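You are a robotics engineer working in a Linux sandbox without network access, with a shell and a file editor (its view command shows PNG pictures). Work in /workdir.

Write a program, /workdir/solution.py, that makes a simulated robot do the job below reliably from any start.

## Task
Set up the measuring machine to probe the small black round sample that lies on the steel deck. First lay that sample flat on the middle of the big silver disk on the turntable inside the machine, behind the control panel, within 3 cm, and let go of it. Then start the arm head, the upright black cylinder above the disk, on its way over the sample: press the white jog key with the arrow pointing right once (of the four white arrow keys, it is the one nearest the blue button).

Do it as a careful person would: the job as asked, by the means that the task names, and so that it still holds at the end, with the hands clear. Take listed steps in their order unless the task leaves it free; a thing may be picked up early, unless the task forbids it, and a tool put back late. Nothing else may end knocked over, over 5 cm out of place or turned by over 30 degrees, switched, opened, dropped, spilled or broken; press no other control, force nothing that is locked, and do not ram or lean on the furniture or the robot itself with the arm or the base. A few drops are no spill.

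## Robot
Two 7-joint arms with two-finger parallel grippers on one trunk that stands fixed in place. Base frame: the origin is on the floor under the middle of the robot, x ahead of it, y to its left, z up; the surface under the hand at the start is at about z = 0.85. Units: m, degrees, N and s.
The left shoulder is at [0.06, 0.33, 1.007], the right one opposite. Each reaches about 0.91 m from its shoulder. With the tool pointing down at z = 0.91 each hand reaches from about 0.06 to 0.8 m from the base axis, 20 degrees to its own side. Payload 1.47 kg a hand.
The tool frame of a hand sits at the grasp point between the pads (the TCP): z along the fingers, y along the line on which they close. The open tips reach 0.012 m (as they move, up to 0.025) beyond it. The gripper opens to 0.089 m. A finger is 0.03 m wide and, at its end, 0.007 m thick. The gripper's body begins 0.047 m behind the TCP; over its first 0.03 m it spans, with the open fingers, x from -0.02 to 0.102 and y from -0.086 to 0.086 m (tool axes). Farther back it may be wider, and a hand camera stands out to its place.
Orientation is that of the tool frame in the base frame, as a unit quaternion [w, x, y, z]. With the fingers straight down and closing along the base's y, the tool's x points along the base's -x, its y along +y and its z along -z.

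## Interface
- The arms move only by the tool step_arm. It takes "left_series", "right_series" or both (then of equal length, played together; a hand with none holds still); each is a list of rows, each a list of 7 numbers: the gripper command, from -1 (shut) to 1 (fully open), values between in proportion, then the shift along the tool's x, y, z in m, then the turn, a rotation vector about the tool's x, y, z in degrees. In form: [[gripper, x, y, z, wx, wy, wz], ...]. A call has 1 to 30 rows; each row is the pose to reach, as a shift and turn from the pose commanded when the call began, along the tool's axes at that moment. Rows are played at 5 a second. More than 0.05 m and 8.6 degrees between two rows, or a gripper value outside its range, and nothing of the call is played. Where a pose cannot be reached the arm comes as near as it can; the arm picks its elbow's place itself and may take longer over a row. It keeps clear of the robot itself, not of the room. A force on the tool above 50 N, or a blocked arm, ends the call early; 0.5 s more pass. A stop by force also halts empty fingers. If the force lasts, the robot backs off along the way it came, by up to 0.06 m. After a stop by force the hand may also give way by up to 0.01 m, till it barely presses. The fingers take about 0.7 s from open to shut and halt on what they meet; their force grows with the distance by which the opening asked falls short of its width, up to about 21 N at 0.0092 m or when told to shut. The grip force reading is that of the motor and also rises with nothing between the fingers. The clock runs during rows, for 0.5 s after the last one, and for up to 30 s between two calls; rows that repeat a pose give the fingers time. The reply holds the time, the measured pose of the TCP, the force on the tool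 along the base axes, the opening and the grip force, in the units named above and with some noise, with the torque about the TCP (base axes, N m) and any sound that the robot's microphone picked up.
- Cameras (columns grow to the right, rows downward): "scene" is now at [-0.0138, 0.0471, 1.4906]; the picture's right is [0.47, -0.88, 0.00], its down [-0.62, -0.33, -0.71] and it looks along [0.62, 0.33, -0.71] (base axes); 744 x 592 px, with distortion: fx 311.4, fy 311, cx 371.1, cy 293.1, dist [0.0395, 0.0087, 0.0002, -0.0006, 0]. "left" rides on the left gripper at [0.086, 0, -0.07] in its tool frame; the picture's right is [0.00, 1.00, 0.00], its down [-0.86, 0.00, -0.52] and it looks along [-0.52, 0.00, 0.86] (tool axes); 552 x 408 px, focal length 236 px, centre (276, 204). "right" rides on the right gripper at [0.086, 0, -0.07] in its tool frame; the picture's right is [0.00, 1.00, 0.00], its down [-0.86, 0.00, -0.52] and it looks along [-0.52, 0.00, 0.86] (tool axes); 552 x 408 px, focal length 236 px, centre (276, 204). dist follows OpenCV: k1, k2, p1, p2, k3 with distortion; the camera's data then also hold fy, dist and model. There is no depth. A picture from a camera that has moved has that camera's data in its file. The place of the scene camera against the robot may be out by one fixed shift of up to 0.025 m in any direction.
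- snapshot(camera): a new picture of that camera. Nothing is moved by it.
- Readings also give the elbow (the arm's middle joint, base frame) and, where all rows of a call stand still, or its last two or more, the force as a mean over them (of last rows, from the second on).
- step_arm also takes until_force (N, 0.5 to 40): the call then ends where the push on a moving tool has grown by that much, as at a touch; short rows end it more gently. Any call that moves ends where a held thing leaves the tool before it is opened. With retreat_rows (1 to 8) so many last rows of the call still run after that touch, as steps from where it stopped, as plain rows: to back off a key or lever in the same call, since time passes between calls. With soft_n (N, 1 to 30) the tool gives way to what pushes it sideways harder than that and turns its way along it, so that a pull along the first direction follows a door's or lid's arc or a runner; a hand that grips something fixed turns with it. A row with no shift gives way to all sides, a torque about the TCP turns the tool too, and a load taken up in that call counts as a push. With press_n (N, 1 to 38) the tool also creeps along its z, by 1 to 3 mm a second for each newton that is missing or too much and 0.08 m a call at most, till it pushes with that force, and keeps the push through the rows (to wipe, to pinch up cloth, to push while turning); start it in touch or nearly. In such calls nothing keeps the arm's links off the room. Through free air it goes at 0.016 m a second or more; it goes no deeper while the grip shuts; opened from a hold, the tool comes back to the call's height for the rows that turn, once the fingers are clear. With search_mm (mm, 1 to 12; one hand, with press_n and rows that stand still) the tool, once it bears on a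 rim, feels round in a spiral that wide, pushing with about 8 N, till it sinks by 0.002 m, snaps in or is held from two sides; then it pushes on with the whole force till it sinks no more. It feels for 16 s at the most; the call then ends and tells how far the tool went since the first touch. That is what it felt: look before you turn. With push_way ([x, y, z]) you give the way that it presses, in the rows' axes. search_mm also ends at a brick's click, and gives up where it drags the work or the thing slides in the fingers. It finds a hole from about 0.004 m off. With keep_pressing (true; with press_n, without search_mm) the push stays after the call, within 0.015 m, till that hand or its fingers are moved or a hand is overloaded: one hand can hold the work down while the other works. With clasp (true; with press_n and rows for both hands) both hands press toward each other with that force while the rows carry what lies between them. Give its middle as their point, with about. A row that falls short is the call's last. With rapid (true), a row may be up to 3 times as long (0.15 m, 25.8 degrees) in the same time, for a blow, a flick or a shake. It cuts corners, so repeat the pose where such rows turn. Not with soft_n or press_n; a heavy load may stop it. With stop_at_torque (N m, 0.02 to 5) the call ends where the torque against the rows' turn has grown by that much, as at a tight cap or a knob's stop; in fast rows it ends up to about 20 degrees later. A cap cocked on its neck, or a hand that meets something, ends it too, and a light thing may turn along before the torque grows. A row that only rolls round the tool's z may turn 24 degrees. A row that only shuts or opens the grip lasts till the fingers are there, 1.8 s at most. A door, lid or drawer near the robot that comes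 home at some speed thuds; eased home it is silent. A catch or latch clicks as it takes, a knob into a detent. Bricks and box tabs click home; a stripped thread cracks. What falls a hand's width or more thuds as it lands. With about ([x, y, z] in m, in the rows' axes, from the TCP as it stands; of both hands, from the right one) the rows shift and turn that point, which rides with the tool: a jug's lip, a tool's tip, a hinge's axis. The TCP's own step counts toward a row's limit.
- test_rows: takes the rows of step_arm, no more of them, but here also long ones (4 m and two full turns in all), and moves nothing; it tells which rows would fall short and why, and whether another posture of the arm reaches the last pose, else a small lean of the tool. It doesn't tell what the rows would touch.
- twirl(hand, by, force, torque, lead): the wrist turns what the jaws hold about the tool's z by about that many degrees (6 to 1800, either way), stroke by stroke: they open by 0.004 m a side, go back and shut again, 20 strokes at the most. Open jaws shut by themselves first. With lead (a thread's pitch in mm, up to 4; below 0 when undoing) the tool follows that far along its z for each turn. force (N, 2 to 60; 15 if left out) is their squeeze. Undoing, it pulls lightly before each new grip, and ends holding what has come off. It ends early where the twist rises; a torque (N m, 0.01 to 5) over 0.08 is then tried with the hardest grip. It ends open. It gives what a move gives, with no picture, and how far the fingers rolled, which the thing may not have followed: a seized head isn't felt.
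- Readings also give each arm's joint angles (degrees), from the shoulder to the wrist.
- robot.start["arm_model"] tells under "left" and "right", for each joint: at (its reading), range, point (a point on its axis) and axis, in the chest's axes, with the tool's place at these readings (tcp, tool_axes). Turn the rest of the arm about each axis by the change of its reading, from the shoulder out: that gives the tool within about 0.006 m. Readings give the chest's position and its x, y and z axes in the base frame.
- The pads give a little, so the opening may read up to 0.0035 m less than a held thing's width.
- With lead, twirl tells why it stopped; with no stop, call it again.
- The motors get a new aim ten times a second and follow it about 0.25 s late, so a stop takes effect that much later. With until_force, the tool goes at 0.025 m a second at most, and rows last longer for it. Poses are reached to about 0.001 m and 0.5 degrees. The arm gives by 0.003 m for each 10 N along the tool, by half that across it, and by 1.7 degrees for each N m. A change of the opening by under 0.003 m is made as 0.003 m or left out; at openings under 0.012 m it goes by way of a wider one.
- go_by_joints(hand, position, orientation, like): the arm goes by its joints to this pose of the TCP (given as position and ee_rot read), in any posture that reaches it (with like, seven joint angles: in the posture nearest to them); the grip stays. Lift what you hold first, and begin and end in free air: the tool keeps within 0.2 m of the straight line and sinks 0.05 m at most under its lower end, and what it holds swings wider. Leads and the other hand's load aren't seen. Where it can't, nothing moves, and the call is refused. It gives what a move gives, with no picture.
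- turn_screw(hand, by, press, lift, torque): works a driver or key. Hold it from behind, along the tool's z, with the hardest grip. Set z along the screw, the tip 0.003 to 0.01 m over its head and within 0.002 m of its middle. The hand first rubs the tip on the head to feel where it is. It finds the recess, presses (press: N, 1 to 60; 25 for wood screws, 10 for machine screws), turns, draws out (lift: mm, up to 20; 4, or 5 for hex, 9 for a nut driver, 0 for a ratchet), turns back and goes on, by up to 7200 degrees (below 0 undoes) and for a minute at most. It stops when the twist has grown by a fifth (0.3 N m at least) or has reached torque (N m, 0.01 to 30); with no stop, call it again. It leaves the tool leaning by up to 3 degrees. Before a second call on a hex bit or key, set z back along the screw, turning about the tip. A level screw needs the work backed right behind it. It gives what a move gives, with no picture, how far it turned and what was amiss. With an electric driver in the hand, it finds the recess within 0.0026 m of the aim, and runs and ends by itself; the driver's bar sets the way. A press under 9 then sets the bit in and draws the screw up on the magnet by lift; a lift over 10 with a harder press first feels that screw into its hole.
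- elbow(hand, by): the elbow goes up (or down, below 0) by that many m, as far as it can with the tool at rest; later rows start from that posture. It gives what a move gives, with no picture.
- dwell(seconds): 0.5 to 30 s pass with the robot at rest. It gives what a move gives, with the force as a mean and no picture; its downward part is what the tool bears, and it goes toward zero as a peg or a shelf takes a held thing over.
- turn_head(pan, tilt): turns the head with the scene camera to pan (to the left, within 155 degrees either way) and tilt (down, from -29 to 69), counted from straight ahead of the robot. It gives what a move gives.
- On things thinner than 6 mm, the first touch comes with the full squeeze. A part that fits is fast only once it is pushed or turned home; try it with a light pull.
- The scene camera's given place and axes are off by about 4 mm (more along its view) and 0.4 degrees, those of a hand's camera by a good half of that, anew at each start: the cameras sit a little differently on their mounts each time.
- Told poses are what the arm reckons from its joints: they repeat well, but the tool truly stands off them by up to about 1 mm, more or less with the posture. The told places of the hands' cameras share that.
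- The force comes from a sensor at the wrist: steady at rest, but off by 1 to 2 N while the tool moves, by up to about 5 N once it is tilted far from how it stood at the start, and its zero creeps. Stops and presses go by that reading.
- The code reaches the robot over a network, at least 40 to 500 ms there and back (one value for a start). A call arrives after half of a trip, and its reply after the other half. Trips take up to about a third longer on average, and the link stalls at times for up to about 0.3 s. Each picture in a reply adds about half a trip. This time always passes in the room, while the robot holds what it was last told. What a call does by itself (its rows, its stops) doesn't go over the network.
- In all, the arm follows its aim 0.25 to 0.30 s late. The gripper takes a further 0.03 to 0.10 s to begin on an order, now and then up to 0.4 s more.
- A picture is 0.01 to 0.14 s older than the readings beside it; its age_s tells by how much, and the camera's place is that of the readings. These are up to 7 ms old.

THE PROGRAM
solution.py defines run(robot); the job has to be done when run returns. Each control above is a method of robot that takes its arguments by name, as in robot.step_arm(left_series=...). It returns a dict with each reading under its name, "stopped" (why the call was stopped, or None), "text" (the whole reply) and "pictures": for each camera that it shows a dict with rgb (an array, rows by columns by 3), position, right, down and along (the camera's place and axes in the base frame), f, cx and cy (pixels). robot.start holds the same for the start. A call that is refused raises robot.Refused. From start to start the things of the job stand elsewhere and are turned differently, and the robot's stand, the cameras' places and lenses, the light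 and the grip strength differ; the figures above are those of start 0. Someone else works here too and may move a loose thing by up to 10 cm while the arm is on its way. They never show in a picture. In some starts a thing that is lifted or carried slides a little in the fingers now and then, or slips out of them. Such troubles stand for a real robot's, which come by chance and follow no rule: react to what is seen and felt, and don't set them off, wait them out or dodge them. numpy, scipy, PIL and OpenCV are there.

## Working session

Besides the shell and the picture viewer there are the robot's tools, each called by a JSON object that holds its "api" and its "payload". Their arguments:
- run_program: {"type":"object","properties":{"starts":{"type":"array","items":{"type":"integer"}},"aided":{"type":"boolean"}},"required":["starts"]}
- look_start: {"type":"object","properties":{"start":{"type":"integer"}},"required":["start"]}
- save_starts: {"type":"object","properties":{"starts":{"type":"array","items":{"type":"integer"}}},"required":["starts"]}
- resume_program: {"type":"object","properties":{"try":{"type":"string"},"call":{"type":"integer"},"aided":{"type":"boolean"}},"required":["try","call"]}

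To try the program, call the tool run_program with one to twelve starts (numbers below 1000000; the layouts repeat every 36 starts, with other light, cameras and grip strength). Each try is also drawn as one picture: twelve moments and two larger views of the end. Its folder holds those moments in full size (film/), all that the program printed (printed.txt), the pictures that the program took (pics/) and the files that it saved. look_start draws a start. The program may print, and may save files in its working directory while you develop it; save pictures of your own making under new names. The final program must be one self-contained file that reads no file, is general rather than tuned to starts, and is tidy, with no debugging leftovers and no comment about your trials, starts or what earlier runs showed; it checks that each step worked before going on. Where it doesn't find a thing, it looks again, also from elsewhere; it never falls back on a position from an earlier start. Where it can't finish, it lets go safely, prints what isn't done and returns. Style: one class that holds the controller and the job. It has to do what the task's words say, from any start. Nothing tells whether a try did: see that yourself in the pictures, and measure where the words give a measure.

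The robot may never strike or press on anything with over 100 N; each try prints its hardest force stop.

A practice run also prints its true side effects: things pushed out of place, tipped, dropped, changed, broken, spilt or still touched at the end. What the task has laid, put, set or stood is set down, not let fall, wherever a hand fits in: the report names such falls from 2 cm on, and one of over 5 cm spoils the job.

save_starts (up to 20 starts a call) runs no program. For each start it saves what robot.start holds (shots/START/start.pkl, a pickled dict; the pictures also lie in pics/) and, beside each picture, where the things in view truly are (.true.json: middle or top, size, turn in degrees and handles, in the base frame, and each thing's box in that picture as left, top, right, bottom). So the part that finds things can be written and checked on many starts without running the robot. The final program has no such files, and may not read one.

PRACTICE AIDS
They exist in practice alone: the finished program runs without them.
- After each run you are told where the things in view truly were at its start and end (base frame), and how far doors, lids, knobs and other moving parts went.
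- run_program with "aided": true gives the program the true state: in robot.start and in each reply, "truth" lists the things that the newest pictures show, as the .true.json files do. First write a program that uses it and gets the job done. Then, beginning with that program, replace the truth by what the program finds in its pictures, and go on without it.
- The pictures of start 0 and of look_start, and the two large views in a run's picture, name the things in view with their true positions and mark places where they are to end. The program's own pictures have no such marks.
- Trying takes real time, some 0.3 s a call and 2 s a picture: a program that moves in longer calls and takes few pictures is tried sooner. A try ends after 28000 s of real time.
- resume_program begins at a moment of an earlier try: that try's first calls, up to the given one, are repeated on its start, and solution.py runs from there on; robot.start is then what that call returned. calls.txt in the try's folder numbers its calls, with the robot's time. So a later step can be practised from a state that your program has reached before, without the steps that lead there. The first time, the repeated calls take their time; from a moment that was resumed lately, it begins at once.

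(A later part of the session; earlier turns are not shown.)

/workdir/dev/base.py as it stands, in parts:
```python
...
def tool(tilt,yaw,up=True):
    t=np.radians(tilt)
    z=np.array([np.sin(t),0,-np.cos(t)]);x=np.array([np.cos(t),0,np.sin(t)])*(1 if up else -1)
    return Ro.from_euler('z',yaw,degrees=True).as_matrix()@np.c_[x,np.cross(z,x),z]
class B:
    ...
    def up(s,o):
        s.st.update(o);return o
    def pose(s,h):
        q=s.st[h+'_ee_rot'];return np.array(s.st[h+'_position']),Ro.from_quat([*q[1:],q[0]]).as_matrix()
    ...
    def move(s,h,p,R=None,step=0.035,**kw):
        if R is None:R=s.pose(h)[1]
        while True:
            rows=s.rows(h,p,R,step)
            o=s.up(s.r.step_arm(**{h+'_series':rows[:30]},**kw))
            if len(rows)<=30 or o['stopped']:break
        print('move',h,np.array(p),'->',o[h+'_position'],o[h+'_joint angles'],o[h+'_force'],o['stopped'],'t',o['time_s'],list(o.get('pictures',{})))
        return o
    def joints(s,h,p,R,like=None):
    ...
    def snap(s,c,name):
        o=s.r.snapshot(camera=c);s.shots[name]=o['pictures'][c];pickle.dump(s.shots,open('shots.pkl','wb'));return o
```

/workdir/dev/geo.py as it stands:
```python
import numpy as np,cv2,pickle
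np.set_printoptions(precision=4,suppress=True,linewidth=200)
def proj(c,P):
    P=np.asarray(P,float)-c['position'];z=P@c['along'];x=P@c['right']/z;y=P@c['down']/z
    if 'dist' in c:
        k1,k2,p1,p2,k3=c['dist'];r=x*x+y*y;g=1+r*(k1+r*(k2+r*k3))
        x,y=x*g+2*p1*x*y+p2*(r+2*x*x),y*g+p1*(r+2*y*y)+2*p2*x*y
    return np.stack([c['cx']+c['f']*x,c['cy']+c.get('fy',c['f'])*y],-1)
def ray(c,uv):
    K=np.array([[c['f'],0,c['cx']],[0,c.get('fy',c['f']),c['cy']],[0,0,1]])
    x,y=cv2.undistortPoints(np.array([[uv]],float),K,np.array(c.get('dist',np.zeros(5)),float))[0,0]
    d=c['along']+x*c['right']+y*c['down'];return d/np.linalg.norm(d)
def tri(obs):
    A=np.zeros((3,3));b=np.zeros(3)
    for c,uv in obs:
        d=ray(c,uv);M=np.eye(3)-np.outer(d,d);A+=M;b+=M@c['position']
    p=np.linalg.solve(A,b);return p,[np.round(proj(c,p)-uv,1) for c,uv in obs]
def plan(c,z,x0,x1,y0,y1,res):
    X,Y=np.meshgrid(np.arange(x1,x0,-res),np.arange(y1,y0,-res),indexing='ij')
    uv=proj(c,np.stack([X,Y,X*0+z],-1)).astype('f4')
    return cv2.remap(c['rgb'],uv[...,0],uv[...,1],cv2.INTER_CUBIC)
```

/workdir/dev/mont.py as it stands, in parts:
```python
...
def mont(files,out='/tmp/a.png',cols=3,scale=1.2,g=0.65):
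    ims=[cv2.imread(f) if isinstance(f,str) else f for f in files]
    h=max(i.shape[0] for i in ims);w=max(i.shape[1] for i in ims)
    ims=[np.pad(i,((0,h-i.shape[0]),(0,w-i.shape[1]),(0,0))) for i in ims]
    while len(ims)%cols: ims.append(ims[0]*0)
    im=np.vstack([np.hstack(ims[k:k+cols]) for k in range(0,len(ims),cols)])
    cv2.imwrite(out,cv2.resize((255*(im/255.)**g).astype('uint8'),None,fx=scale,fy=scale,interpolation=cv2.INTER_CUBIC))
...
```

View /tmp/b.png

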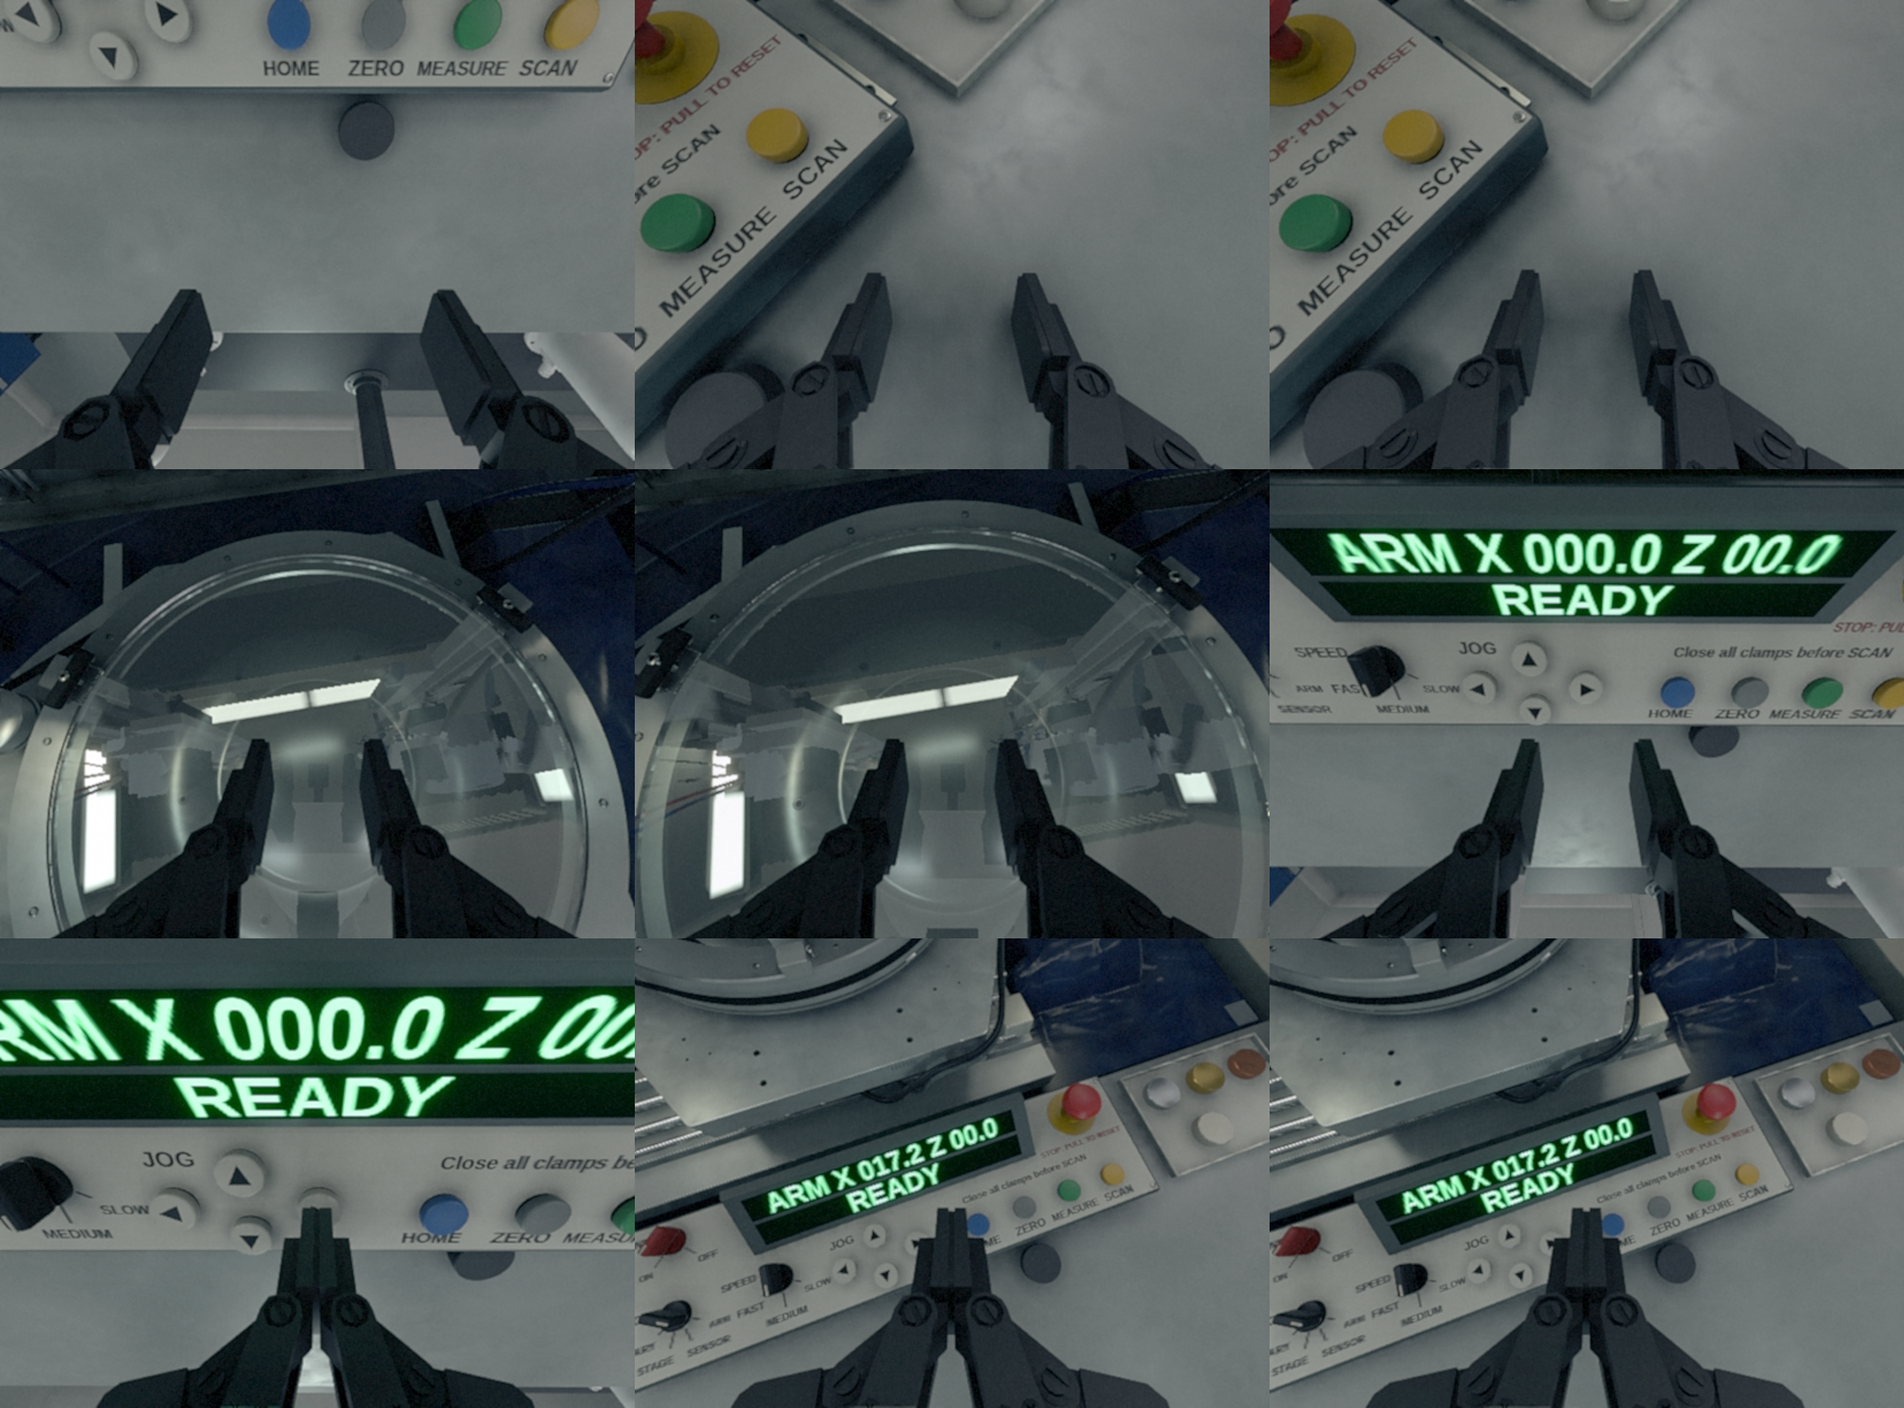

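View /tmp/a.png

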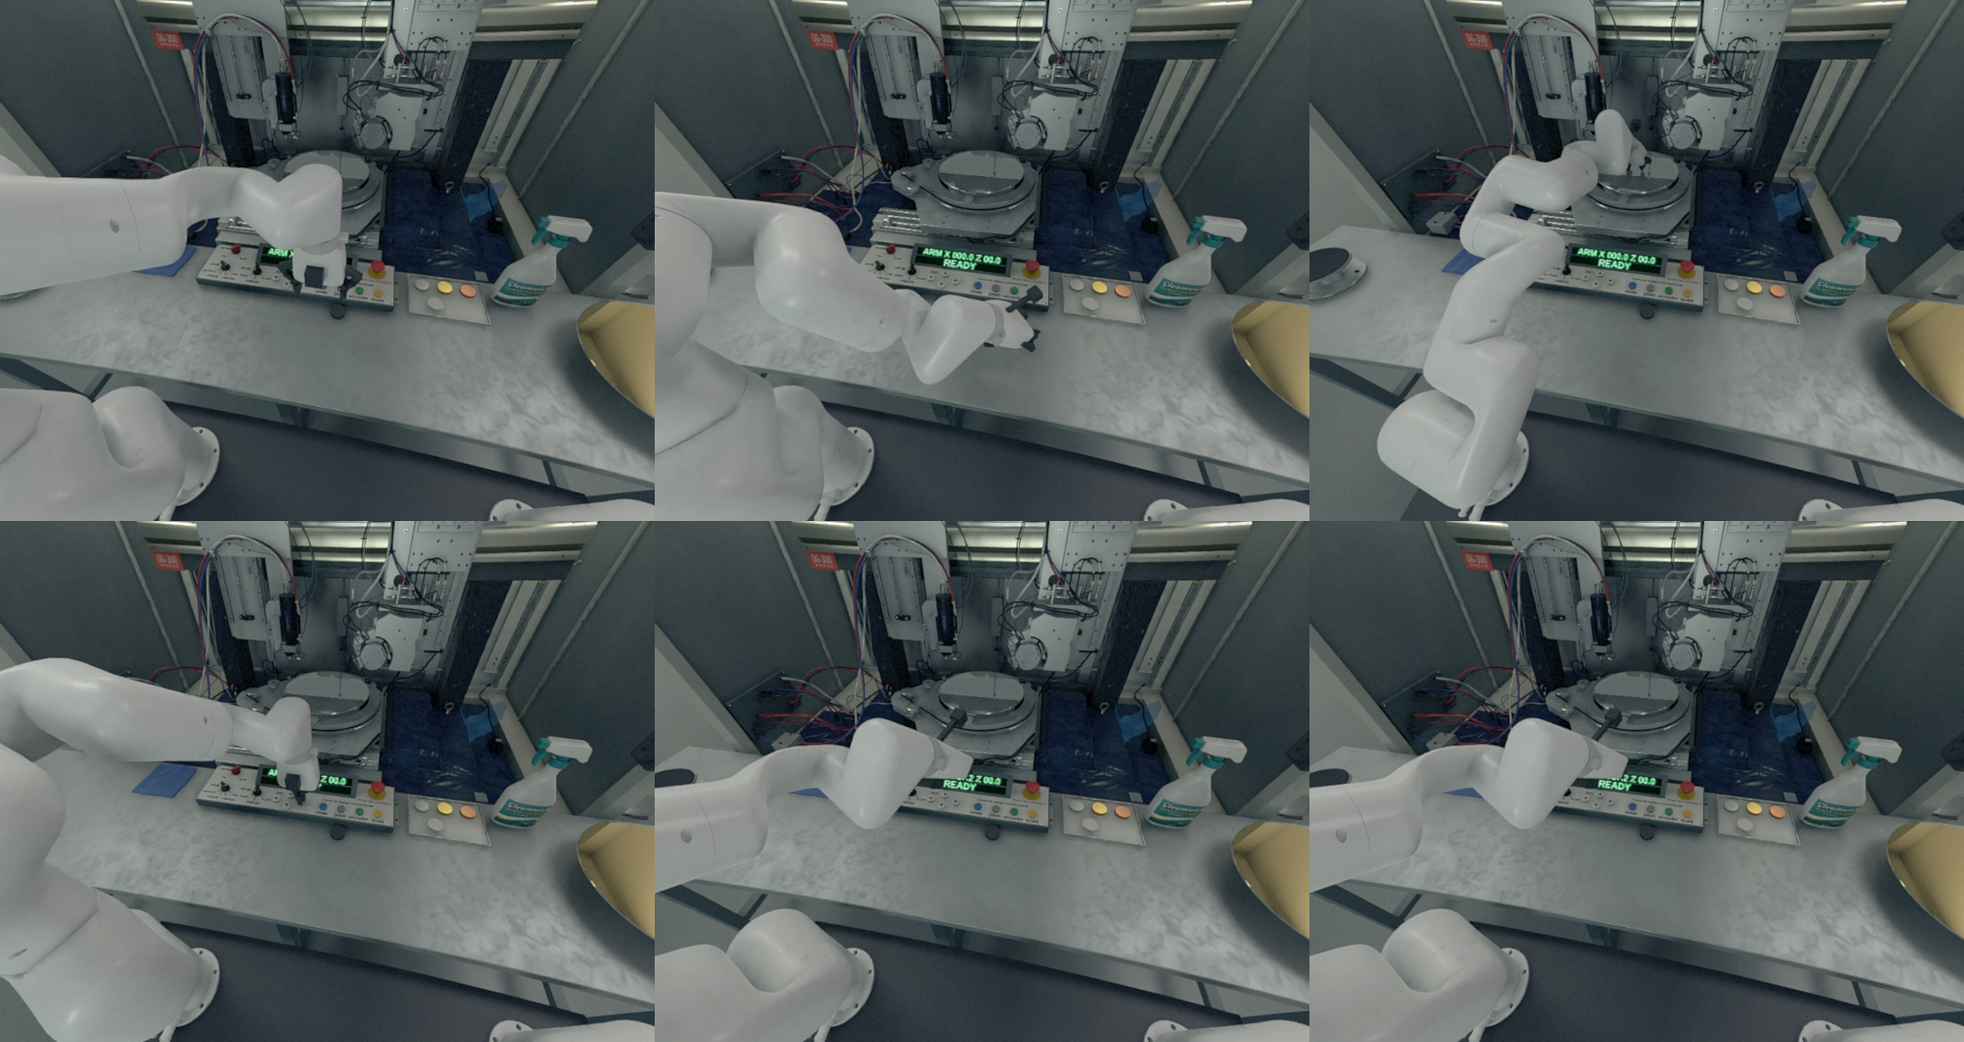

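```bash
cd /workdir; cat > dev/e3.py <<'E'
def grip(b,h,gap):
    b.g[h]=gap/0.089*2-1
    o=b.up(b.r.step_arm(**{h+'_series':[[b.g[h],0,0,0,0,0,0]]*2}));print('gap',o[h+'_finger_gap'],o[h+'_gripper_force'],o['time_s'])
T={}
def look(b,name,c='left'):
    o=b.snap(c,name)
    tr=o.get('truth') or []
    if isinstance(tr,dict): tr=tr['things']
    for t in tr: T[t['name']]=t
    b.shots[name]['truth']={t['name']:t for t in tr};b.shots[name]['pose']=b.pose('left')
    pickle.dump(b.shots,open('shots.pkl','wb'))
    s=b.shots[name]['truth'].get('graphite sample')
    print('  look',name,s and (s['centre'],s['tilt']),'gap',b.st['left_finger_gap'])
    return np.array(T['graphite sample']['centre'])
def az(p): return np.degrees(np.arctan2(p[1]-0.33,p[0]-0.06))
def corner(tilt,yaw):
    R=tool(tilt,yaw);return R@np.array([-0.015 if tilt else 0,0,0.0242])
def pick(b,tilt,yaw,tag):
    R=tool(tilt,yaw);c=corner(tilt,yaw);s=np.array(T['graphite sample']['centre'])
    grip(b,'left',0.062)
    for k in range(4):
        b.move('left',s-c+[0,0,0.07],R);s2=look(b,tag+'h%d'%k)
        if np.linalg.norm(s2-s)>0.003: s=s2;continue
        b.move('left',s-c+[0,0,0.014],R);s2=look(b,tag+'l%d'%k)
        if np.linalg.norm(s2-s)>0.003: s=s2;b.move('left',b.pose('left')[0]+[0,0,0.05]);continue
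        break
    b.move('left',s-c+[0,0,-0.0055],R,step=0.005)
    grip(b,'left',0);look(b,tag+'g')
def run(robot):
    b=B(robot)
    b.move('right',(0.30,-0.30,1.27),tool(0,-20,False))
    b.joints('left',(0.36,0.22,1.12),tool(15,0),like=[20,-30,0,125,0,60,20]);look(b,'o0')
    b.move('left',(0.36,0.08,1.12),tool(15,0));look(b,'o1')
    K=np.array(T['jog right key']['centre'])
    b.move('left',K+[0.10,-0.08,0.31],tool(60,-10));look(b,'d0')
    b.move('left',K+[0.22,0.03,0.27],tool(55,-10));look(b,'d1')
    D=np.array(T['middle of the circular disk']['top'])
    b.move('left',(0.40,0.15,1.05),tool(15,0));look(b,'o2')
    pick(b,0,0,'u')
    p=b.pose('left')[0]
    b.move('left',p+[0,0,0.02],step=0.01);look(b,'u1')
    b.move('left',(0.355,-0.02,p[2]+0.02));look(b,'u2')
    b.move('left',(0.355,-0.02,p[2]-0.01),step=0.002,until_force=3)
    grip(b,'left',0.062)
    b.move('left',(0.355,-0.02,0.96));s=look(b,'u3')
    pick(b,45,az(s),'t')
    p=b.pose('left')[0];c=corner(45,-10)
    b.move('left',p+[0,0,0.09],step=0.02);look(b,'c0')
    for i,w in enumerate([(0.55,0.12,1.01),(0.68,0.19,1.06),D-c+[0,0,0.03]]):
        o=b.move('left',w,tool(45,az(w)),step=0.03);look(b,'c%d'%(i+1))
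    b.move('left',D-c+[0,0,-0.01],step=0.002,until_force=3);look(b,'p0')
    grip(b,'left',0.062)
    b.move('left',D-c+[-0.01,0,0.04],step=0.01);look(b,'p1')
    b.move('left',D-c+[-0.12,0.02,0.08]);look(b,'p2')
    b.move('left',(0.65,0.22,1.08),tool(45,-10))
    b.move('left',K+[-0.03,0,0.12],tool(15,0));look(b,'k0')
    b.move('left',K+[0,0,0.08],tool(0,0));look(b,'k1')
    grip(b,'left',0)
    b.move('left',K+[0,0,0.04],tool(0,0));look(b,'k2')
    rows=[[-1,0,0,0.0015*k,0,0,0] for k in range(1,14)]+[[-1,0,0,0.0195-0.008,0,0,0],[-1,0,0,0.0195-0.016,0,0,0]]
    o=b.up(robot.step_arm(left_series=rows,until_force=5,retreat_rows=2));print(o['text'].split('head pan')[1],o['left_position'],[k for k in o if 'left' not in k and 'right' not in k])
    b.move('left',K+[0,0,0.04],tool(0,0));look(b,'k3')
    b.move('left',(0.36,0.22,1.12),tool(15,0));look(b,'end','scene')
E
cat dev/base.py dev/e3.py > solution.py
```

```text
(no output)
```

{"api": "run_program", "payload": {"starts": [0,7,10], "aided": true}}

```text
start 0: the program ran to its end; ended at 73 s after 63 calls; force stops 0; side effects: none; picture: runs/005_start0/film.png
truly, at the start (base frame, m): graphite sample middle [0.409, 0.065, 0.857], turned 125.0 degrees; middle of the circular disk top [0.9, 0.182, 0.998], turned -90.0 degrees; jog right key middle [0.472, 0.178, 0.885], slid to -0.0 (shut 0.0, open 0.002); emergency stop middle [0.547, -0.028, 0.905], slid to -0.0 (shut 0.0, open 0.006); scan key middle [0.468, -0.035, 0.885], slid to -0.0 (shut 0.0, open 0.002); measure key middle [0.468, 0.015, 0.885], slid to -0.0 (shut 0.0, open 0.002); spray bottle trigger middle [0.54, -0.353, 1.075], turned to -0.0 degrees (shut 0.0, open 20.0); zero key middle [0.468, 0.065, 0.885],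 slid to -0.0 (shut 0.0, open 0.002); jog down key middle [0.454, 0.214, 0.885], slid to -0.0 (shut 0.0, open 0.002); jog left key middle [0.472, 0.25, 0.885], slid to -0.0 (shut 0.0, open 0.002); alumina sample middle [0.477, -0.189, 0.859], turned -90.0 degrees; jog up key middle [0.493, 0.214, 0.885], slid to -0.0 (shut 0.0, open 0.002); steel sample middle [0.539, -0.158, 0.858], turned -90.0 degrees; home key middle [0.468, 0.115, 0.885], slid to -0.0 (shut 0.0, open 0.002); speed dial middle [0.487, 0.312, 0.89], turned to 60.0 degrees (shut 0.0, open 120.0); brass sample middle [0.539, -0.22, 0.859], turned -90.0 degrees
truly, at the end (base frame, m): graphite sample middle [0.901, 0.182, 1.005], turned 165.0 degrees; middle of the circular disk top [0.9, 0.182, 0.998], turned -90.0 degrees; jog right key middle [0.472, 0.178, 0.885], slid to -0.0 (shut 0.0, open 0.002); jog down key middle [0.454, 0.214, 0.885], slid to -0.0 (shut 0.0, open 0.002); jog left key middle [0.472, 0.25, 0.885], slid to -0.0 (shut 0.0, open 0.002); jog up key middle [0.493, 0.214, 0.885], slid to -0.0 (shut 0.0, open 0.002); speed dial middle [0.487, 0.312, 0.89], turned to 60.0 degrees (shut 0.0, open 120.0); home key middle [0.468, 0.115, 0.885], slid to -0.0 (shut 0.0, open 0.002); zero key middle [0.468, 0.065, 0.885], slid to -0.0 (shut 0.0, open 0.002); spray bottle trigger middle [0.54, -0.353, 1.075], turned to -0.0 degrees (shut 0.0, open 20.0); axis dial middle [0.487, 0.408, 0.89], turned to 0.0 degrees (shut 0.0, open 120.0); measure key middle [0.468, 0.015, 0.885], slid to -0.0 (shut 0.0, open 0.002); mains switch middle [0.557, 0.405, 0.89], turned to 90.0 degrees (shut 0.0, open 90.0); scan key middle [0.468, -0.035, 0.885], slid to -0.0 (shut 0.0, open 0.002); emergency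 stop middle [0.547, -0.028, 0.905], slid to -0.0 (shut 0.0, open 0.006); front disk clamp middle [0.738, 0.189, 1.002], turned to 0.0 degrees (shut 0.0, open 90.0)
truly, parts that move: jog right key slides from 0 (shut) to 2 (open) mm: -0 at the start, -0 to -0 on the way, -0 at the end; emergency stop slides from 0 (shut) to 6 (open) mm: -0 at the start, -0 to -0 on the way, -0 at the end; scan key slides from 0 (shut) to 2 (open) mm: -0 at the start, -0 to -0 on the way, -0 at the end; measure key slides from 0 (shut) to 2 (open) mm: -0 at the start, -0 to -0 on the way, -0 at the end; spray bottle trigger turns from 0 (shut) to 20 (open) degrees: -0 at the start, -0 to -0 on the way, -0 at the end; zero key slides from 0 (shut) to 2 (open) mm: -0 at the start, -0 to -0 on the way, -0 at the end; jog down key slides from 0 (shut) to 2 (open) mm: -0 at the start, -0 to -0 on the way, -0 at the end; jog left key slides from 0 (shut) to 2 (open) mm: -0 at the start, -0 to -0 on the way, -0 at the end
ove left [0.55 0.12 1.01] -> [0.5497, 0.1209, 1.0103] [13.5, -10.5, 10.8, 142.7, 8.3, 2.6, -6.2] [0.1, 0.2, -0.3] None t 43.4 []
  look c1 ([0.556, 0.119, 0.988], 1) gap 0.0393
move left [0.68 0.19 1.06] -> [0.6799, 0.1889, 1.06] [5.7, 4.5, 7.2, 117.3, -1.7, 13.1, 1.1] [-0.1, -0.4, -0.5] None t 45.4 []
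  look c2 ([0.687, 0.188, 1.038], 1) gap 0.0393
move left [0.8936 0.1831 1.0557] -> [0.8935, 0.1836, 1.0584] [8.3, 54.4, 4.1, 41.4, -4.3, 38.8, 1.5] [-0.4, -0.1, 1.3] None t 47.8 []
  look c3 ([0.901, 0.182, 1.034], 1) gap 0.0393
move left [0.8936 0.1831 1.0157] -> [0.8939, 0.1832, 1.0275] [8.1, 53.8, 3.9, 47.3, -4.5, 33.9, 1.8] [-0.2, 0.0, 0.5] stopped in row 18 (left hand): the force on the tool changed by as much as was asked; the commanded pose now lies on the row's line, as far along as the tool got t 52.2 []
  look p0 ([0.901, 0.182, 1.005], 1) gap 0.0393
gap 0.0625 0.0 53.8
move left [0.8836 0.1831 1.0657] -> [0.8834, 0.1837, 1.0666] [8.2, 50.1, 4.0, 47.5, -4.4, 37.4, 1.8] [0.1, 0.4, -0.1] None t 55.3 []
  look p1 ([0.901, 0.182, 1.005], 0) gap 0.0625
move left [0.7736 0.2031 1.1057] -> [0.7739, 0.2023, 1.1043] [6.0, 19.7, 4.8, 89.8, -3.4, 25.5, 2.3] [0.1, 0.0, 0.1] None t 57.0 []
  look p2 ([0.901, 0.182, 1.005], 0) gap 0.0625
move left [0.65 0.22 1.08] -> [0.6485, 0.221, 1.0799] [5.0, -3.6, 5.5, 123.3, -0.2, 15.1, 0.8] [0.0, 0.5, -0.2] None t 58.6 []
move left [0.442 0.178 1.005] -> [0.4427, 0.1774, 1.0072] [8.7, -23.6, 14.3, 137.1, -0.2, 51.8, 22.6] [-0.2, 0.0, 0.0] None t 60.7 []
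  look k0 ([0.901, 0.182, 1.005], 0) gap 0.0625
move left [0.472 0.178 0.965] -> [0.4726, 0.1779, 0.9646] [7.4, -5.3, 12.3, 123.1, 1.6, 62.4, 18.9] [0.1, 0.1, 0.0] None t 62.1 []
  look k1 ([0.901, 0.182, 1.005], 0) gap 0.0625
gap 0.0 15.9 63.9
move left [0.472 0.178 0.925] -> [0.4723, 0.1776, 0.9252] [7.6, -3.0, 12.6, 127.5, 0.7, 55.5, 19.7] [0.4, 0.0, 0.2] None t 64.9 []
  look k2 ([0.901, 0.182, 1.005], 0) gap 0.0
, tilt: [28.1, 45.0]
heard: click [0.4715, 0.178, 0.9183] ['stopped', 'text', 'time_s', 'a touch in row 14; it went on from row 15', 'chest position', 'chest axes', 'head pan, tilt', 'heard', 'truth', 'pictures']
move left [0.472 0.178 0.925] -> [0.4716, 0.1782, 0.9245] [7.6, -3.1, 12.6, 127.7, 0.7, 55.3, 19.7] [-0.2, 0.2, -0.1] None t 70.0 []
  look k3 ([0.901, 0.182, 1.005], 0) gap 0.0
move left [0.36 0.22 1.12] -> [0.3619, 0.2193, 1.1201] [9.1, -41.9, 9.6, 130.9, 2.4, 76.5, 16.7] [0.1, 0.2, 0.0] None t 73.0 []
  look end ([0.901, 0.182, 1.005], 0) gap 0.0

start 7: the program ran to its end; ended at 94 s after 63 calls; force stops 0; side effects: none; picture: runs/005_start7/film.png
truly, at the start (base frame, m): graphite sample middle [0.415, 0.146, 0.857], turned -9.0 degrees; middle of the circular disk top [0.9, 0.182, 0.998], turned -90.0 degrees; jog right key middle [0.472, 0.178, 0.885], slid to -0.0 (shut 0.0, open 0.002); jog down key middle [0.454, 0.214, 0.885], slid to -0.0 (shut 0.0, open 0.002); jog left key middle [0.472, 0.25, 0.885], slid to -0.0 (shut 0.0, open 0.002); jog up key middle [0.493, 0.214, 0.885], slid to -0.0 (shut 0.0, open 0.002); speed dial middle [0.487, 0.312, 0.89], turned to 60.0 degrees (shut 0.0, open 120.0); scan key middle [0.468, -0.035, 0.885], slid to -0.0 (shut 0.0, open 0.002); home key middle [0.468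, 0.115, 0.885], slid to -0.0 (shut 0.0, open 0.002); measure key middle [0.468, 0.015, 0.885], slid to -0.0 (shut 0.0, open 0.002); emergency stop middle [0.547, -0.028, 0.905], slid to -0.0 (shut 0.0, open 0.006); zero key middle [0.468, 0.065, 0.885], slid to -0.0 (shut 0.0, open 0.002); spray bottle trigger middle [0.54, -0.353, 1.075], turned to -0.0 degrees (shut 0.0, open 20.0); axis dial middle [0.487, 0.408, 0.89], turned to 0.0 degrees (shut 0.0, open 120.0); alumina sample middle [0.477, -0.189, 0.859], turned -90.0 degrees; steel sample middle [0.539, -0.158, 0.858], turned -90.0 degrees
truly, at the end (base frame, m): graphite sample middle [0.9, 0.183, 1.005], turned 31.0 degrees; middle of the circular disk top [0.9, 0.182, 0.998], turned -90.0 degrees; jog right key middle [0.472, 0.178, 0.885], slid to -0.0 (shut 0.0, open 0.002); jog down key middle [0.454, 0.214, 0.885], slid to -0.0 (shut 0.0, open 0.002); jog left key middle [0.472, 0.25, 0.885], slid to -0.0 (shut 0.0, open 0.002); jog up key middle [0.493, 0.214, 0.885], slid to -0.0 (shut 0.0, open 0.002); speed dial middle [0.487, 0.312, 0.89], turned to 60.0 degrees (shut 0.0, open 120.0); home key middle [0.468, 0.115, 0.885], slid to -0.0 (shut 0.0, open 0.002); zero key middle [0.468, 0.065, 0.885], slid to -0.0 (shut 0.0, open 0.002); spray bottle trigger middle [0.54, -0.353, 1.075], turned to -0.0 degrees (shut 0.0, open 20.0); axis dial middle [0.487, 0.408, 0.89], turned to 0.0 degrees (shut 0.0, open 120.0); measure key middle [0.468, 0.015, 0.885], slid to -0.0 (shut 0.0, open 0.002); mains switch middle [0.557, 0.405, 0.89], turned to 90.0 degrees (shut 0.0, open 90.0); scan key middle [0.468, -0.035, 0.885], slid to -0.0 (shut 0.0, open 0.002); emergency stop middle [0.547, -0.028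, 0.905], slid to -0.0 (shut 0.0, open 0.006); front disk clamp middle [0.738, 0.189, 1.002], turned to 0.0 degrees (shut 0.0, open 90.0)
truly, parts that move: jog right key slides from 0 (shut) to 2 (open) mm: -0 at the start, -0 to -0 on the way, -0 at the end; jog down key slides from 0 (shut) to 2 (open) mm: -0 at the start, -0 to -0 on the way, -0 at the end; jog left key slides from 0 (shut) to 2 (open) mm: -0 at the start, -0 to -0 on the way, -0 at the end; jog up key slides from 0 (shut) to 2 (open) mm: -0 at the start, -0 to -0 on the way, -0 at the end; speed dial turns from 0 (shut) to 120 (open) degrees: 60 at the start, 60 to 60 on the way, 60 at the end; scan key slides from 0 (shut) to 2 (open) mm: -0 at the start, -0 to -0 on the way, -0 at the end; home key slides from 0 (shut) to 2 (open) mm: -0 at the start, -0 to -0 on the way, -0 at the end; measure key slides from 0 (shut) to 2 (open) mm: -0 at the start, -0 to -0 on the way, -0 at the end
eft [0.55 0.12 1.01] -> [0.5503, 0.1202, 1.0085] [19.6, -10.0, 4.2, 142.4, 5.2, 2.9, -4.3] [-0.3, 0.1, -0.8] None t 55.9 []
  look c1 ([0.557, 0.118, 0.987], 1) gap 0.0392
move left [0.68 0.19 1.06] -> [0.6804, 0.1887, 1.0598] [12.8, 4.6, 0.1, 117.1, 0.4, 13.2, -0.4] [-0.8, -0.2, -0.7] None t 58.5 []
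  look c2 ([0.687, 0.189, 1.038], 0) gap 0.0392
move left [0.8936 0.1831 1.0557] -> [0.8935, 0.1838, 1.0578] [10.2, 54.7, -0.7, 40.6, 1.0, 39.7, -0.5] [-0.5, 0.0, -0.7] None t 62.3 []
  look c3 ([0.9, 0.184, 1.035], 0) gap 0.0392
move left [0.8936 0.1831 1.0157] -> [0.8933, 0.183, 1.0277] [10.3, 53.5, -0.7, 47.7, 1.0, 33.7, -0.5] [-0.6, 0.3, 0.5] stopped in row 19 (left hand): the force on the tool changed by as much as was asked; the commanded pose now lies on the row's line, as far along as the tool got t 67.6 []
  look p0 ([0.901, 0.183, 1.005], 0) gap 0.0392
gap 0.0621 0.1 70.4
move left [0.8836 0.1831 1.0657] -> [0.884, 0.1827, 1.0661] [10.5, 50.4, -0.8, 46.9, 0.9, 37.7, -0.3] [-0.7, -0.1, -0.4] None t 72.3 []
  look p1 ([0.9, 0.183, 1.005], 0) gap 0.0621
move left [0.7736 0.2031 1.1057] -> [0.774, 0.2031, 1.1058] [10.8, 19.6, -0.9, 89.6, 0.6, 25.8, -0.4] [-0.8, 0.2, 0.6] None t 74.6 []
  look p2 ([0.9, 0.183, 1.005], 0) gap 0.0621
move left [0.65 0.22 1.08] -> [0.6492, 0.2195, 1.0802] [11.5, -3.4, -0.9, 123.1, -1.5, 15.2, 1.8] [-0.5, 0.1, 0.2] None t 77.0 []
move left [0.442 0.178 1.005] -> [0.4415, 0.1778, 1.0053] [14.3, -23.3, 9.4, 137.4, -3.3, 51.8, 25.3] [-0.3, 0.3, -0.1] None t 79.3 []
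  look k0 ([0.9, 0.183, 1.005], 0) gap 0.0621
move left [0.472 0.178 0.965] -> [0.4725, 0.1775, 0.9647] [13.6, -5.2, 6.3, 123.1, 1.1, 62.3, 19.6] [-0.4, 0.0, -0.3] None t 81.4 []
  look k1 ([0.9, 0.183, 1.005], 0) gap 0.0621
gap 0.0 21.4 83.6
move left [0.472 0.178 0.925] -> [0.4717, 0.178, 0.9254] [13.6, -3.0, 6.6, 127.5, 0.2, 55.6, 19.8] [-0.2, 0.0, -0.2] None t 84.9 []
  look k2 ([0.9, 0.183, 1.005], 0) gap 0.0
, tilt: [-2.2, 45.6]
heard: click [0.4717, 0.1781, 0.9262] ['stopped', 'text', 'time_s', 'a touch in row 13; it went on from row 14', 'chest position', 'chest axes', 'head pan, tilt', 'heard', 'truth', 'pictures']
move left [0.472 0.178 0.925] -> [0.4718, 0.1779, 0.925] [13.6, -2.9, 6.7, 127.5, 0.2, 55.6, 20.3] [0.0, 0.0, -0.2] None t 90.9 []
  look k3 ([0.9, 0.183, 1.005], 0) gap 0.0
move left [0.36 0.22 1.12] -> [0.3599, 0.2212, 1.1196] [14.1, -42.4, 6.1, 131.7, -0.3, 76.1, 19.2] [-0.1, 0.4, -1.0] None t 93.8 []
  look end ([0.9, 0.183, 1.005], 0) gap 0.0

start 10: the program ran to its end; ended at 84 s after 63 calls; force stops 0; side effects: none; picture: runs/005_start10/film.png
truly, at the start (base frame, m): graphite sample middle [0.349, 0.212, 0.857], turned -68.0 degrees; middle of the circular disk top [0.9, 0.232, 0.998], turned -90.0 degrees; jog right key middle [0.472, 0.228, 0.885], slid to -0.0 (shut 0.0, open 0.002); jog down key middle [0.454, 0.264, 0.885], slid to -0.0 (shut 0.0, open 0.002); jog left key middle [0.472, 0.3, 0.885], slid to -0.0 (shut 0.0, open 0.002); home key middle [0.468, 0.165, 0.885], slid to -0.0 (shut 0.0, open 0.002); jog up key middle [0.493, 0.264, 0.885], slid to -0.0 (shut 0.0, open 0.002); scan key middle [0.468, 0.015, 0.885], slid to -0.0 (shut 0.0, open 0.002); speed dial middle [0.487, 0.362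, 0.89], turned to 60.0 degrees (shut 0.0, open 120.0); measure key middle [0.468, 0.065, 0.885], slid to -0.0 (shut 0.0, open 0.002); zero key middle [0.468, 0.115, 0.885], slid to -0.0 (shut 0.0, open 0.002); emergency stop middle [0.547, 0.022, 0.905], slid to -0.0 (shut 0.0, open 0.006); spray bottle trigger middle [0.54, -0.303, 1.075], turned to -0.0 degrees (shut 0.0, open 20.0); axis dial middle [0.487, 0.458, 0.89], turned to 0.0 degrees (shut 0.0, open 120.0); alumina sample middle [0.477, -0.139, 0.859], turned -90.0 degrees; steel sample middle [0.539, -0.108, 0.858], turned -90.0 degrees
truly, at the end (base frame, m): graphite sample middle [0.901, 0.233, 1.005], turned -24.0 degrees; middle of the circular disk top [0.9, 0.232, 0.998], turned -90.0 degrees; jog right key middle [0.472, 0.228, 0.885], slid to -0.0 (shut 0.0, open 0.002); jog down key middle [0.454, 0.264, 0.885], slid to -0.0 (shut 0.0, open 0.002); home key middle [0.468, 0.165, 0.885], slid to -0.0 (shut 0.0, open 0.002); jog left key middle [0.472, 0.3, 0.885], slid to -0.0 (shut 0.0, open 0.002); jog up key middle [0.493, 0.264, 0.885], slid to -0.0 (shut 0.0, open 0.002); zero key middle [0.468, 0.115, 0.885], slid to -0.0 (shut 0.0, open 0.002); speed dial middle [0.487, 0.362, 0.89], turned to 60.0 degrees (shut 0.0, open 120.0); measure key middle [0.468, 0.065, 0.885], slid to -0.0 (shut 0.0, open 0.002); spray bottle trigger middle [0.54, -0.303, 1.075], turned to -0.0 degrees (shut 0.0, open 20.0); scan key middle [0.468, 0.015, 0.885], slid to -0.0 (shut 0.0, open 0.002); emergency stop middle [0.547, 0.022, 0.905], slid to -0.0 (shut 0.0, open 0.006); axis dial middle [0.487, 0.458, 0.89], turned to 0.0 degrees (shut 0.0, open 120.0); mains switch middle [0.557, 0.455, 0.89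], turned to 90.0 degrees (shut 0.0, open 90.0); front disk clamp middle [0.738, 0.239, 1.002], turned to 0.0 degrees (shut 0.0, open 90.0)
truly, parts that move: jog right key slides from 0 (shut) to 2 (open) mm: -0 at the start, -0 to -0 on the way, -0 at the end; jog down key slides from 0 (shut) to 2 (open) mm: -0 at the start, -0 to -0 on the way, -0 at the end; jog left key slides from 0 (shut) to 2 (open) mm: -0 at the start, -0 to -0 on the way, -0 at the end; home key slides from 0 (shut) to 2 (open) mm: -0 at the start, -0 to -0 on the way, -0 at the end; jog up key slides from 0 (shut) to 2 (open) mm: -0 at the start, -0 to -0 on the way, -0 at the end; scan key slides from 0 (shut) to 2 (open) mm: -0 at the start, -0 to -0 on the way, -0 at the end; speed dial turns from 0 (shut) to 120 (open) degrees: 60 at the start, 60 to 60 on the way, 60 at the end; measure key slides from 0 (shut) to 2 (open) mm: -0 at the start, -0 to -0 on the way, -0 at the end
.01] [29.9, -10.3, -7.7, 142.6, -7.3, 2.7, 5.8] [-1.4, -0.2, -0.2] None t 51.5 []
  look c1 ([0.556, 0.118, 0.987], 0) gap 0.0391
move left [0.68 0.19 1.06] -> [0.6799, 0.1886, 1.0602] [27.9, 4.7, -15.1, 116.9, 3.2, 13.8, -2.5] [-0.8, -0.5, -0.2] None t 53.7 []
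  look c2 ([0.687, 0.188, 1.037], 0) gap 0.0391
move left [0.8936 0.2331 1.0557] -> [0.894, 0.2334, 1.0566] [12.2, 51.3, -11.9, 47.6, 13.5, 36.6, -5.5] [-0.8, -0.3, 0.0] None t 56.6 []
  look c3 ([0.901, 0.233, 1.033], 1) gap 0.0391
move left [0.8936 0.2331 1.0157] -> [0.8934, 0.2339, 1.0278] [12.5, 50.9, -11.3, 53.0, 13.8, 31.7, -6.3] [-1.1, -0.5, 0.4] stopped in row 18 (left hand): the force on the tool changed by as much as was asked; the commanded pose now lies on the row's line, as far along as the tool got t 61.3 []
  look p0 ([0.9, 0.233, 1.005], 0) gap 0.0391
gap 0.0619 0.0 63.0
move left [0.8836 0.2331 1.0657] -> [0.8831, 0.2327, 1.0653] [13.0, 47.3, -11.9, 53.2, 13.0, 35.2, -5.6] [-0.6, -0.4, 0.1] None t 64.6 []
  look p1 ([0.901, 0.233, 1.005], 0) gap 0.0619
move left [0.7736 0.2531 1.1057] -> [0.7733, 0.2531, 1.1056] [18.2, 18.4, -13.9, 91.9, 10.0, 25.0, -7.0] [-0.5, -0.3, 0.2] None t 66.7 []
  look p2 ([0.901, 0.233, 1.005], 0) gap 0.0619
move left [0.65 0.22 1.08] -> [0.6502, 0.2196, 1.0801] [24.3, -3.3, -13.6, 122.6, -3.6, 15.7, 3.6] [-0.7, -0.3, -0.2] None t 68.7 []
move left [0.442 0.228 1.005] -> [0.4421, 0.2296, 1.0045] [24.0, -26.9, -6.3, 140.6, -9.7, 52.1, 22.8] [-0.7, -0.8, -0.2] None t 70.9 []
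  look k0 ([0.901, 0.233, 1.005], 0) gap 0.0619
move left [0.472 0.228 0.965] -> [0.4721, 0.2279, 0.9656] [25.2, -8.4, -10.9, 126.2, -1.5, 62.1, 14.8] [0.1, -0.2, 0.2] None t 72.6 []
  look k1 ([0.901, 0.233, 1.005], 0) gap 0.0619
gap 0.0 22.2 74.5
move left [0.472 0.228 0.925] -> [0.4717, 0.2286, 0.9256] [24.8, -5.9, -10.9, 130.5, -1.0, 55.3, 14.7] [-0.1, -0.2, 0.3] None t 75.6 []
  look k2 ([0.901, 0.233, 1.005], 0) gap 0.0
, tilt: [5.7, 41.1]
heard: click [0.4716, 0.2286, 0.9173] ['stopped', 'text', 'time_s', 'a touch in row 14; it went on from row 15', 'chest position', 'chest axes', 'head pan, tilt', 'heard', 'truth', 'pictures']
move left [0.472 0.228 0.925] -> [0.4719, 0.2278, 0.9259] [24.8, -5.9, -10.5, 130.4, -1.6, 55.5, 14.8] [0.0, 0.0, -0.1] None t 81.1 []
  look k3 ([0.901, 0.233, 1.005], 0) gap 0.0
move left [0.36 0.22 1.12] -> [0.3589, 0.2201, 1.1182] [24.5, -41.9, 0.2, 131.7, -6.4, 76.6, 25.4] [-0.1, -0.2, -0.7] None t 83.6 []
  look end ([0.901, 0.233, 1.005], 0) gap 0.0
```

```bash
cd /workdir; grep -v '^left_\|^right_\|^chest' runs/005_start7/printed.txt | sed 's/stopped in row \([0-9]*\).*got/STOP\1/' | cut -c1-170 | sed -n 8,36p; cd dev; python3 -c "
from geo import *;from mont import mont
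S=pickle.load(open('../runs/005_start7/shots.pkl','rb'))
A=pickle.load(open('../runs/005_start0/shots.pkl','rb'));B=pickle.load(open('../runs/005_start10/shots.pkl','rb'))
mont([S[k]['rgb'][...,::-1] for k in ['o0','o1','d0','d1','uh0','ul0','ug','th0','tg','c1','p0','p1','p2','k3']]+[A['k3']['rgb'][...,::-1],B['k3']['rgb'][...,::-1]],cols=4,scale=0.9)
"
```

```text
move left [0.692 0.208 1.155] -> [0.6917, 0.2077, 1.155] [4.6, 0.1, 6.2, 113.4, -2.8, 11.7, 3.1] [-0.5, 0.3, 0.4] None t 14.3 []
  look d1 ([0.415, 0.146, 0.857], 0) gap 0.0888
move left [0.4  0.15 1.05] -> [0.3991, 0.148, 1.0494] [12.4, -30.8, 16.5, 135.1, 1.4, 60.6, 27.4] [-0.8, -0.3, -0.1] None t 17.9 []
  look o2 ([0.415, 0.146, 0.857], 0) gap 0.0888
gap 0.0621 0.0 20.1
move left [0.415  0.146  0.9512] -> [0.415, 0.1452, 0.9503] [11.4, -12.5, 15.2, 132.5, 3.7, 59.8, 24.6] [-0.1, -0.3, -0.1] None t 21.6 []
  look uh0 ([0.415, 0.146, 0.857], 0) gap 0.0621
move left [0.415  0.146  0.8952] -> [0.4144, 0.1465, 0.8948] [11.3, -8.1, 15.9, 138.1, 2.8, 49.9, 25.4] [-0.5, 0.2, 0.0] None t 23.6 []
  look ul0 ([0.415, 0.146, 0.857], 0) gap 0.0621
move left [0.415  0.146  0.8757] -> [0.4156, 0.1455, 0.8763] [11.3, -5.8, 16.0, 139.3, 2.1, 46.5, 25.5] [-0.1, 0.5, 0.0] None t 25.8 []
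gap 0.0392 27.7 27.5
  look ug ([0.415, 0.147, 0.857], 1) gap 0.0392
move left [0.4156 0.1459 0.8965] -> [0.4155, 0.1459, 0.8968] [11.4, -8.3, 15.6, 138.1, 3.2, 49.7, 24.4] [0.0, 0.0, -0.7] None t 29.5 []
  look u1 ([0.415, 0.147, 0.877], 1) gap 0.0392
move left [ 0.355  -0.02    0.8965] -> [0.3549, -0.0204, 0.8956] [21.7, 2.9, 28.4, 126.5, -1.6, 50.6, 50.8] [-0.3, -0.2, -0.7] None t 32.1 []
  look u2 ([0.355, -0.019, 0.876], 1) gap 0.0392
move left [ 0.355  -0.02    0.8665] -> [0.3549, -0.0199, 0.8767] [21.9, 4.8, 28.2, 127.9, -2.8, 47.5, 51.6] [-0.1, 0.2, 0.0] STOP13 t 36.1 []
gap 0.0621 0.1 37.9
move left [ 0.355 -0.02   0.96 ] -> [0.3553, -0.0201, 0.9603] [21.4, -2.4, 28.0, 120.6, 1.5, 61.0, 48.4] [-0.4, -0.1, 0.1] None t 39.4 []
  look u3 ([0.355, -0.019, 0.857], 0) gap 0.0621
gap 0.0621 0.1 41.1
move left [ 0.3508 -0.014   0.9547] -> [0.3508, -0.0139, 0.9546] [48.4, -19.2, 4.0, 161.7, 9.1, -7.3, -6.4] [-0.6, -0.2, 0.0] None t 44.0 []
  look th0 ([0.355, -0.019, 0.857], 0) gap 0.0621
move left [ 0.3508 -0.014   0.8987] -> [0.3502, -0.0148, 0.8994] [58.5, -7.2, -8.5, 163.9, 1.3, -21.7, -2.0] [-0.4, -0.5, 0.2] None t 45.8 []
  look tl0 ([0.355, -0.019, 0.857], 0) gap 0.0621
move left [ 0.3508 -0.014   0.8792] -> [0.3516, -0.0128, 0.8782] [58.7, -1.6, -8.2, 164.1, 2.4, -27.7, -1.6] [-0.2, 0.3, -0.1] None t 48.2 []
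gap 0.0392 28.1 50.2
  look tg ([0.356, -0.018, 0.857], 0) gap 0.0392
move left [ 0.3514 -0.0128  0.9689] -> [0.3518, -0.0136, 0.9693] [47.7, -21.7, 5.4, 160.9, 13.5, -4.6, -9.9] [-0.4, -0.1, -0.5] None t 52.7 []
```

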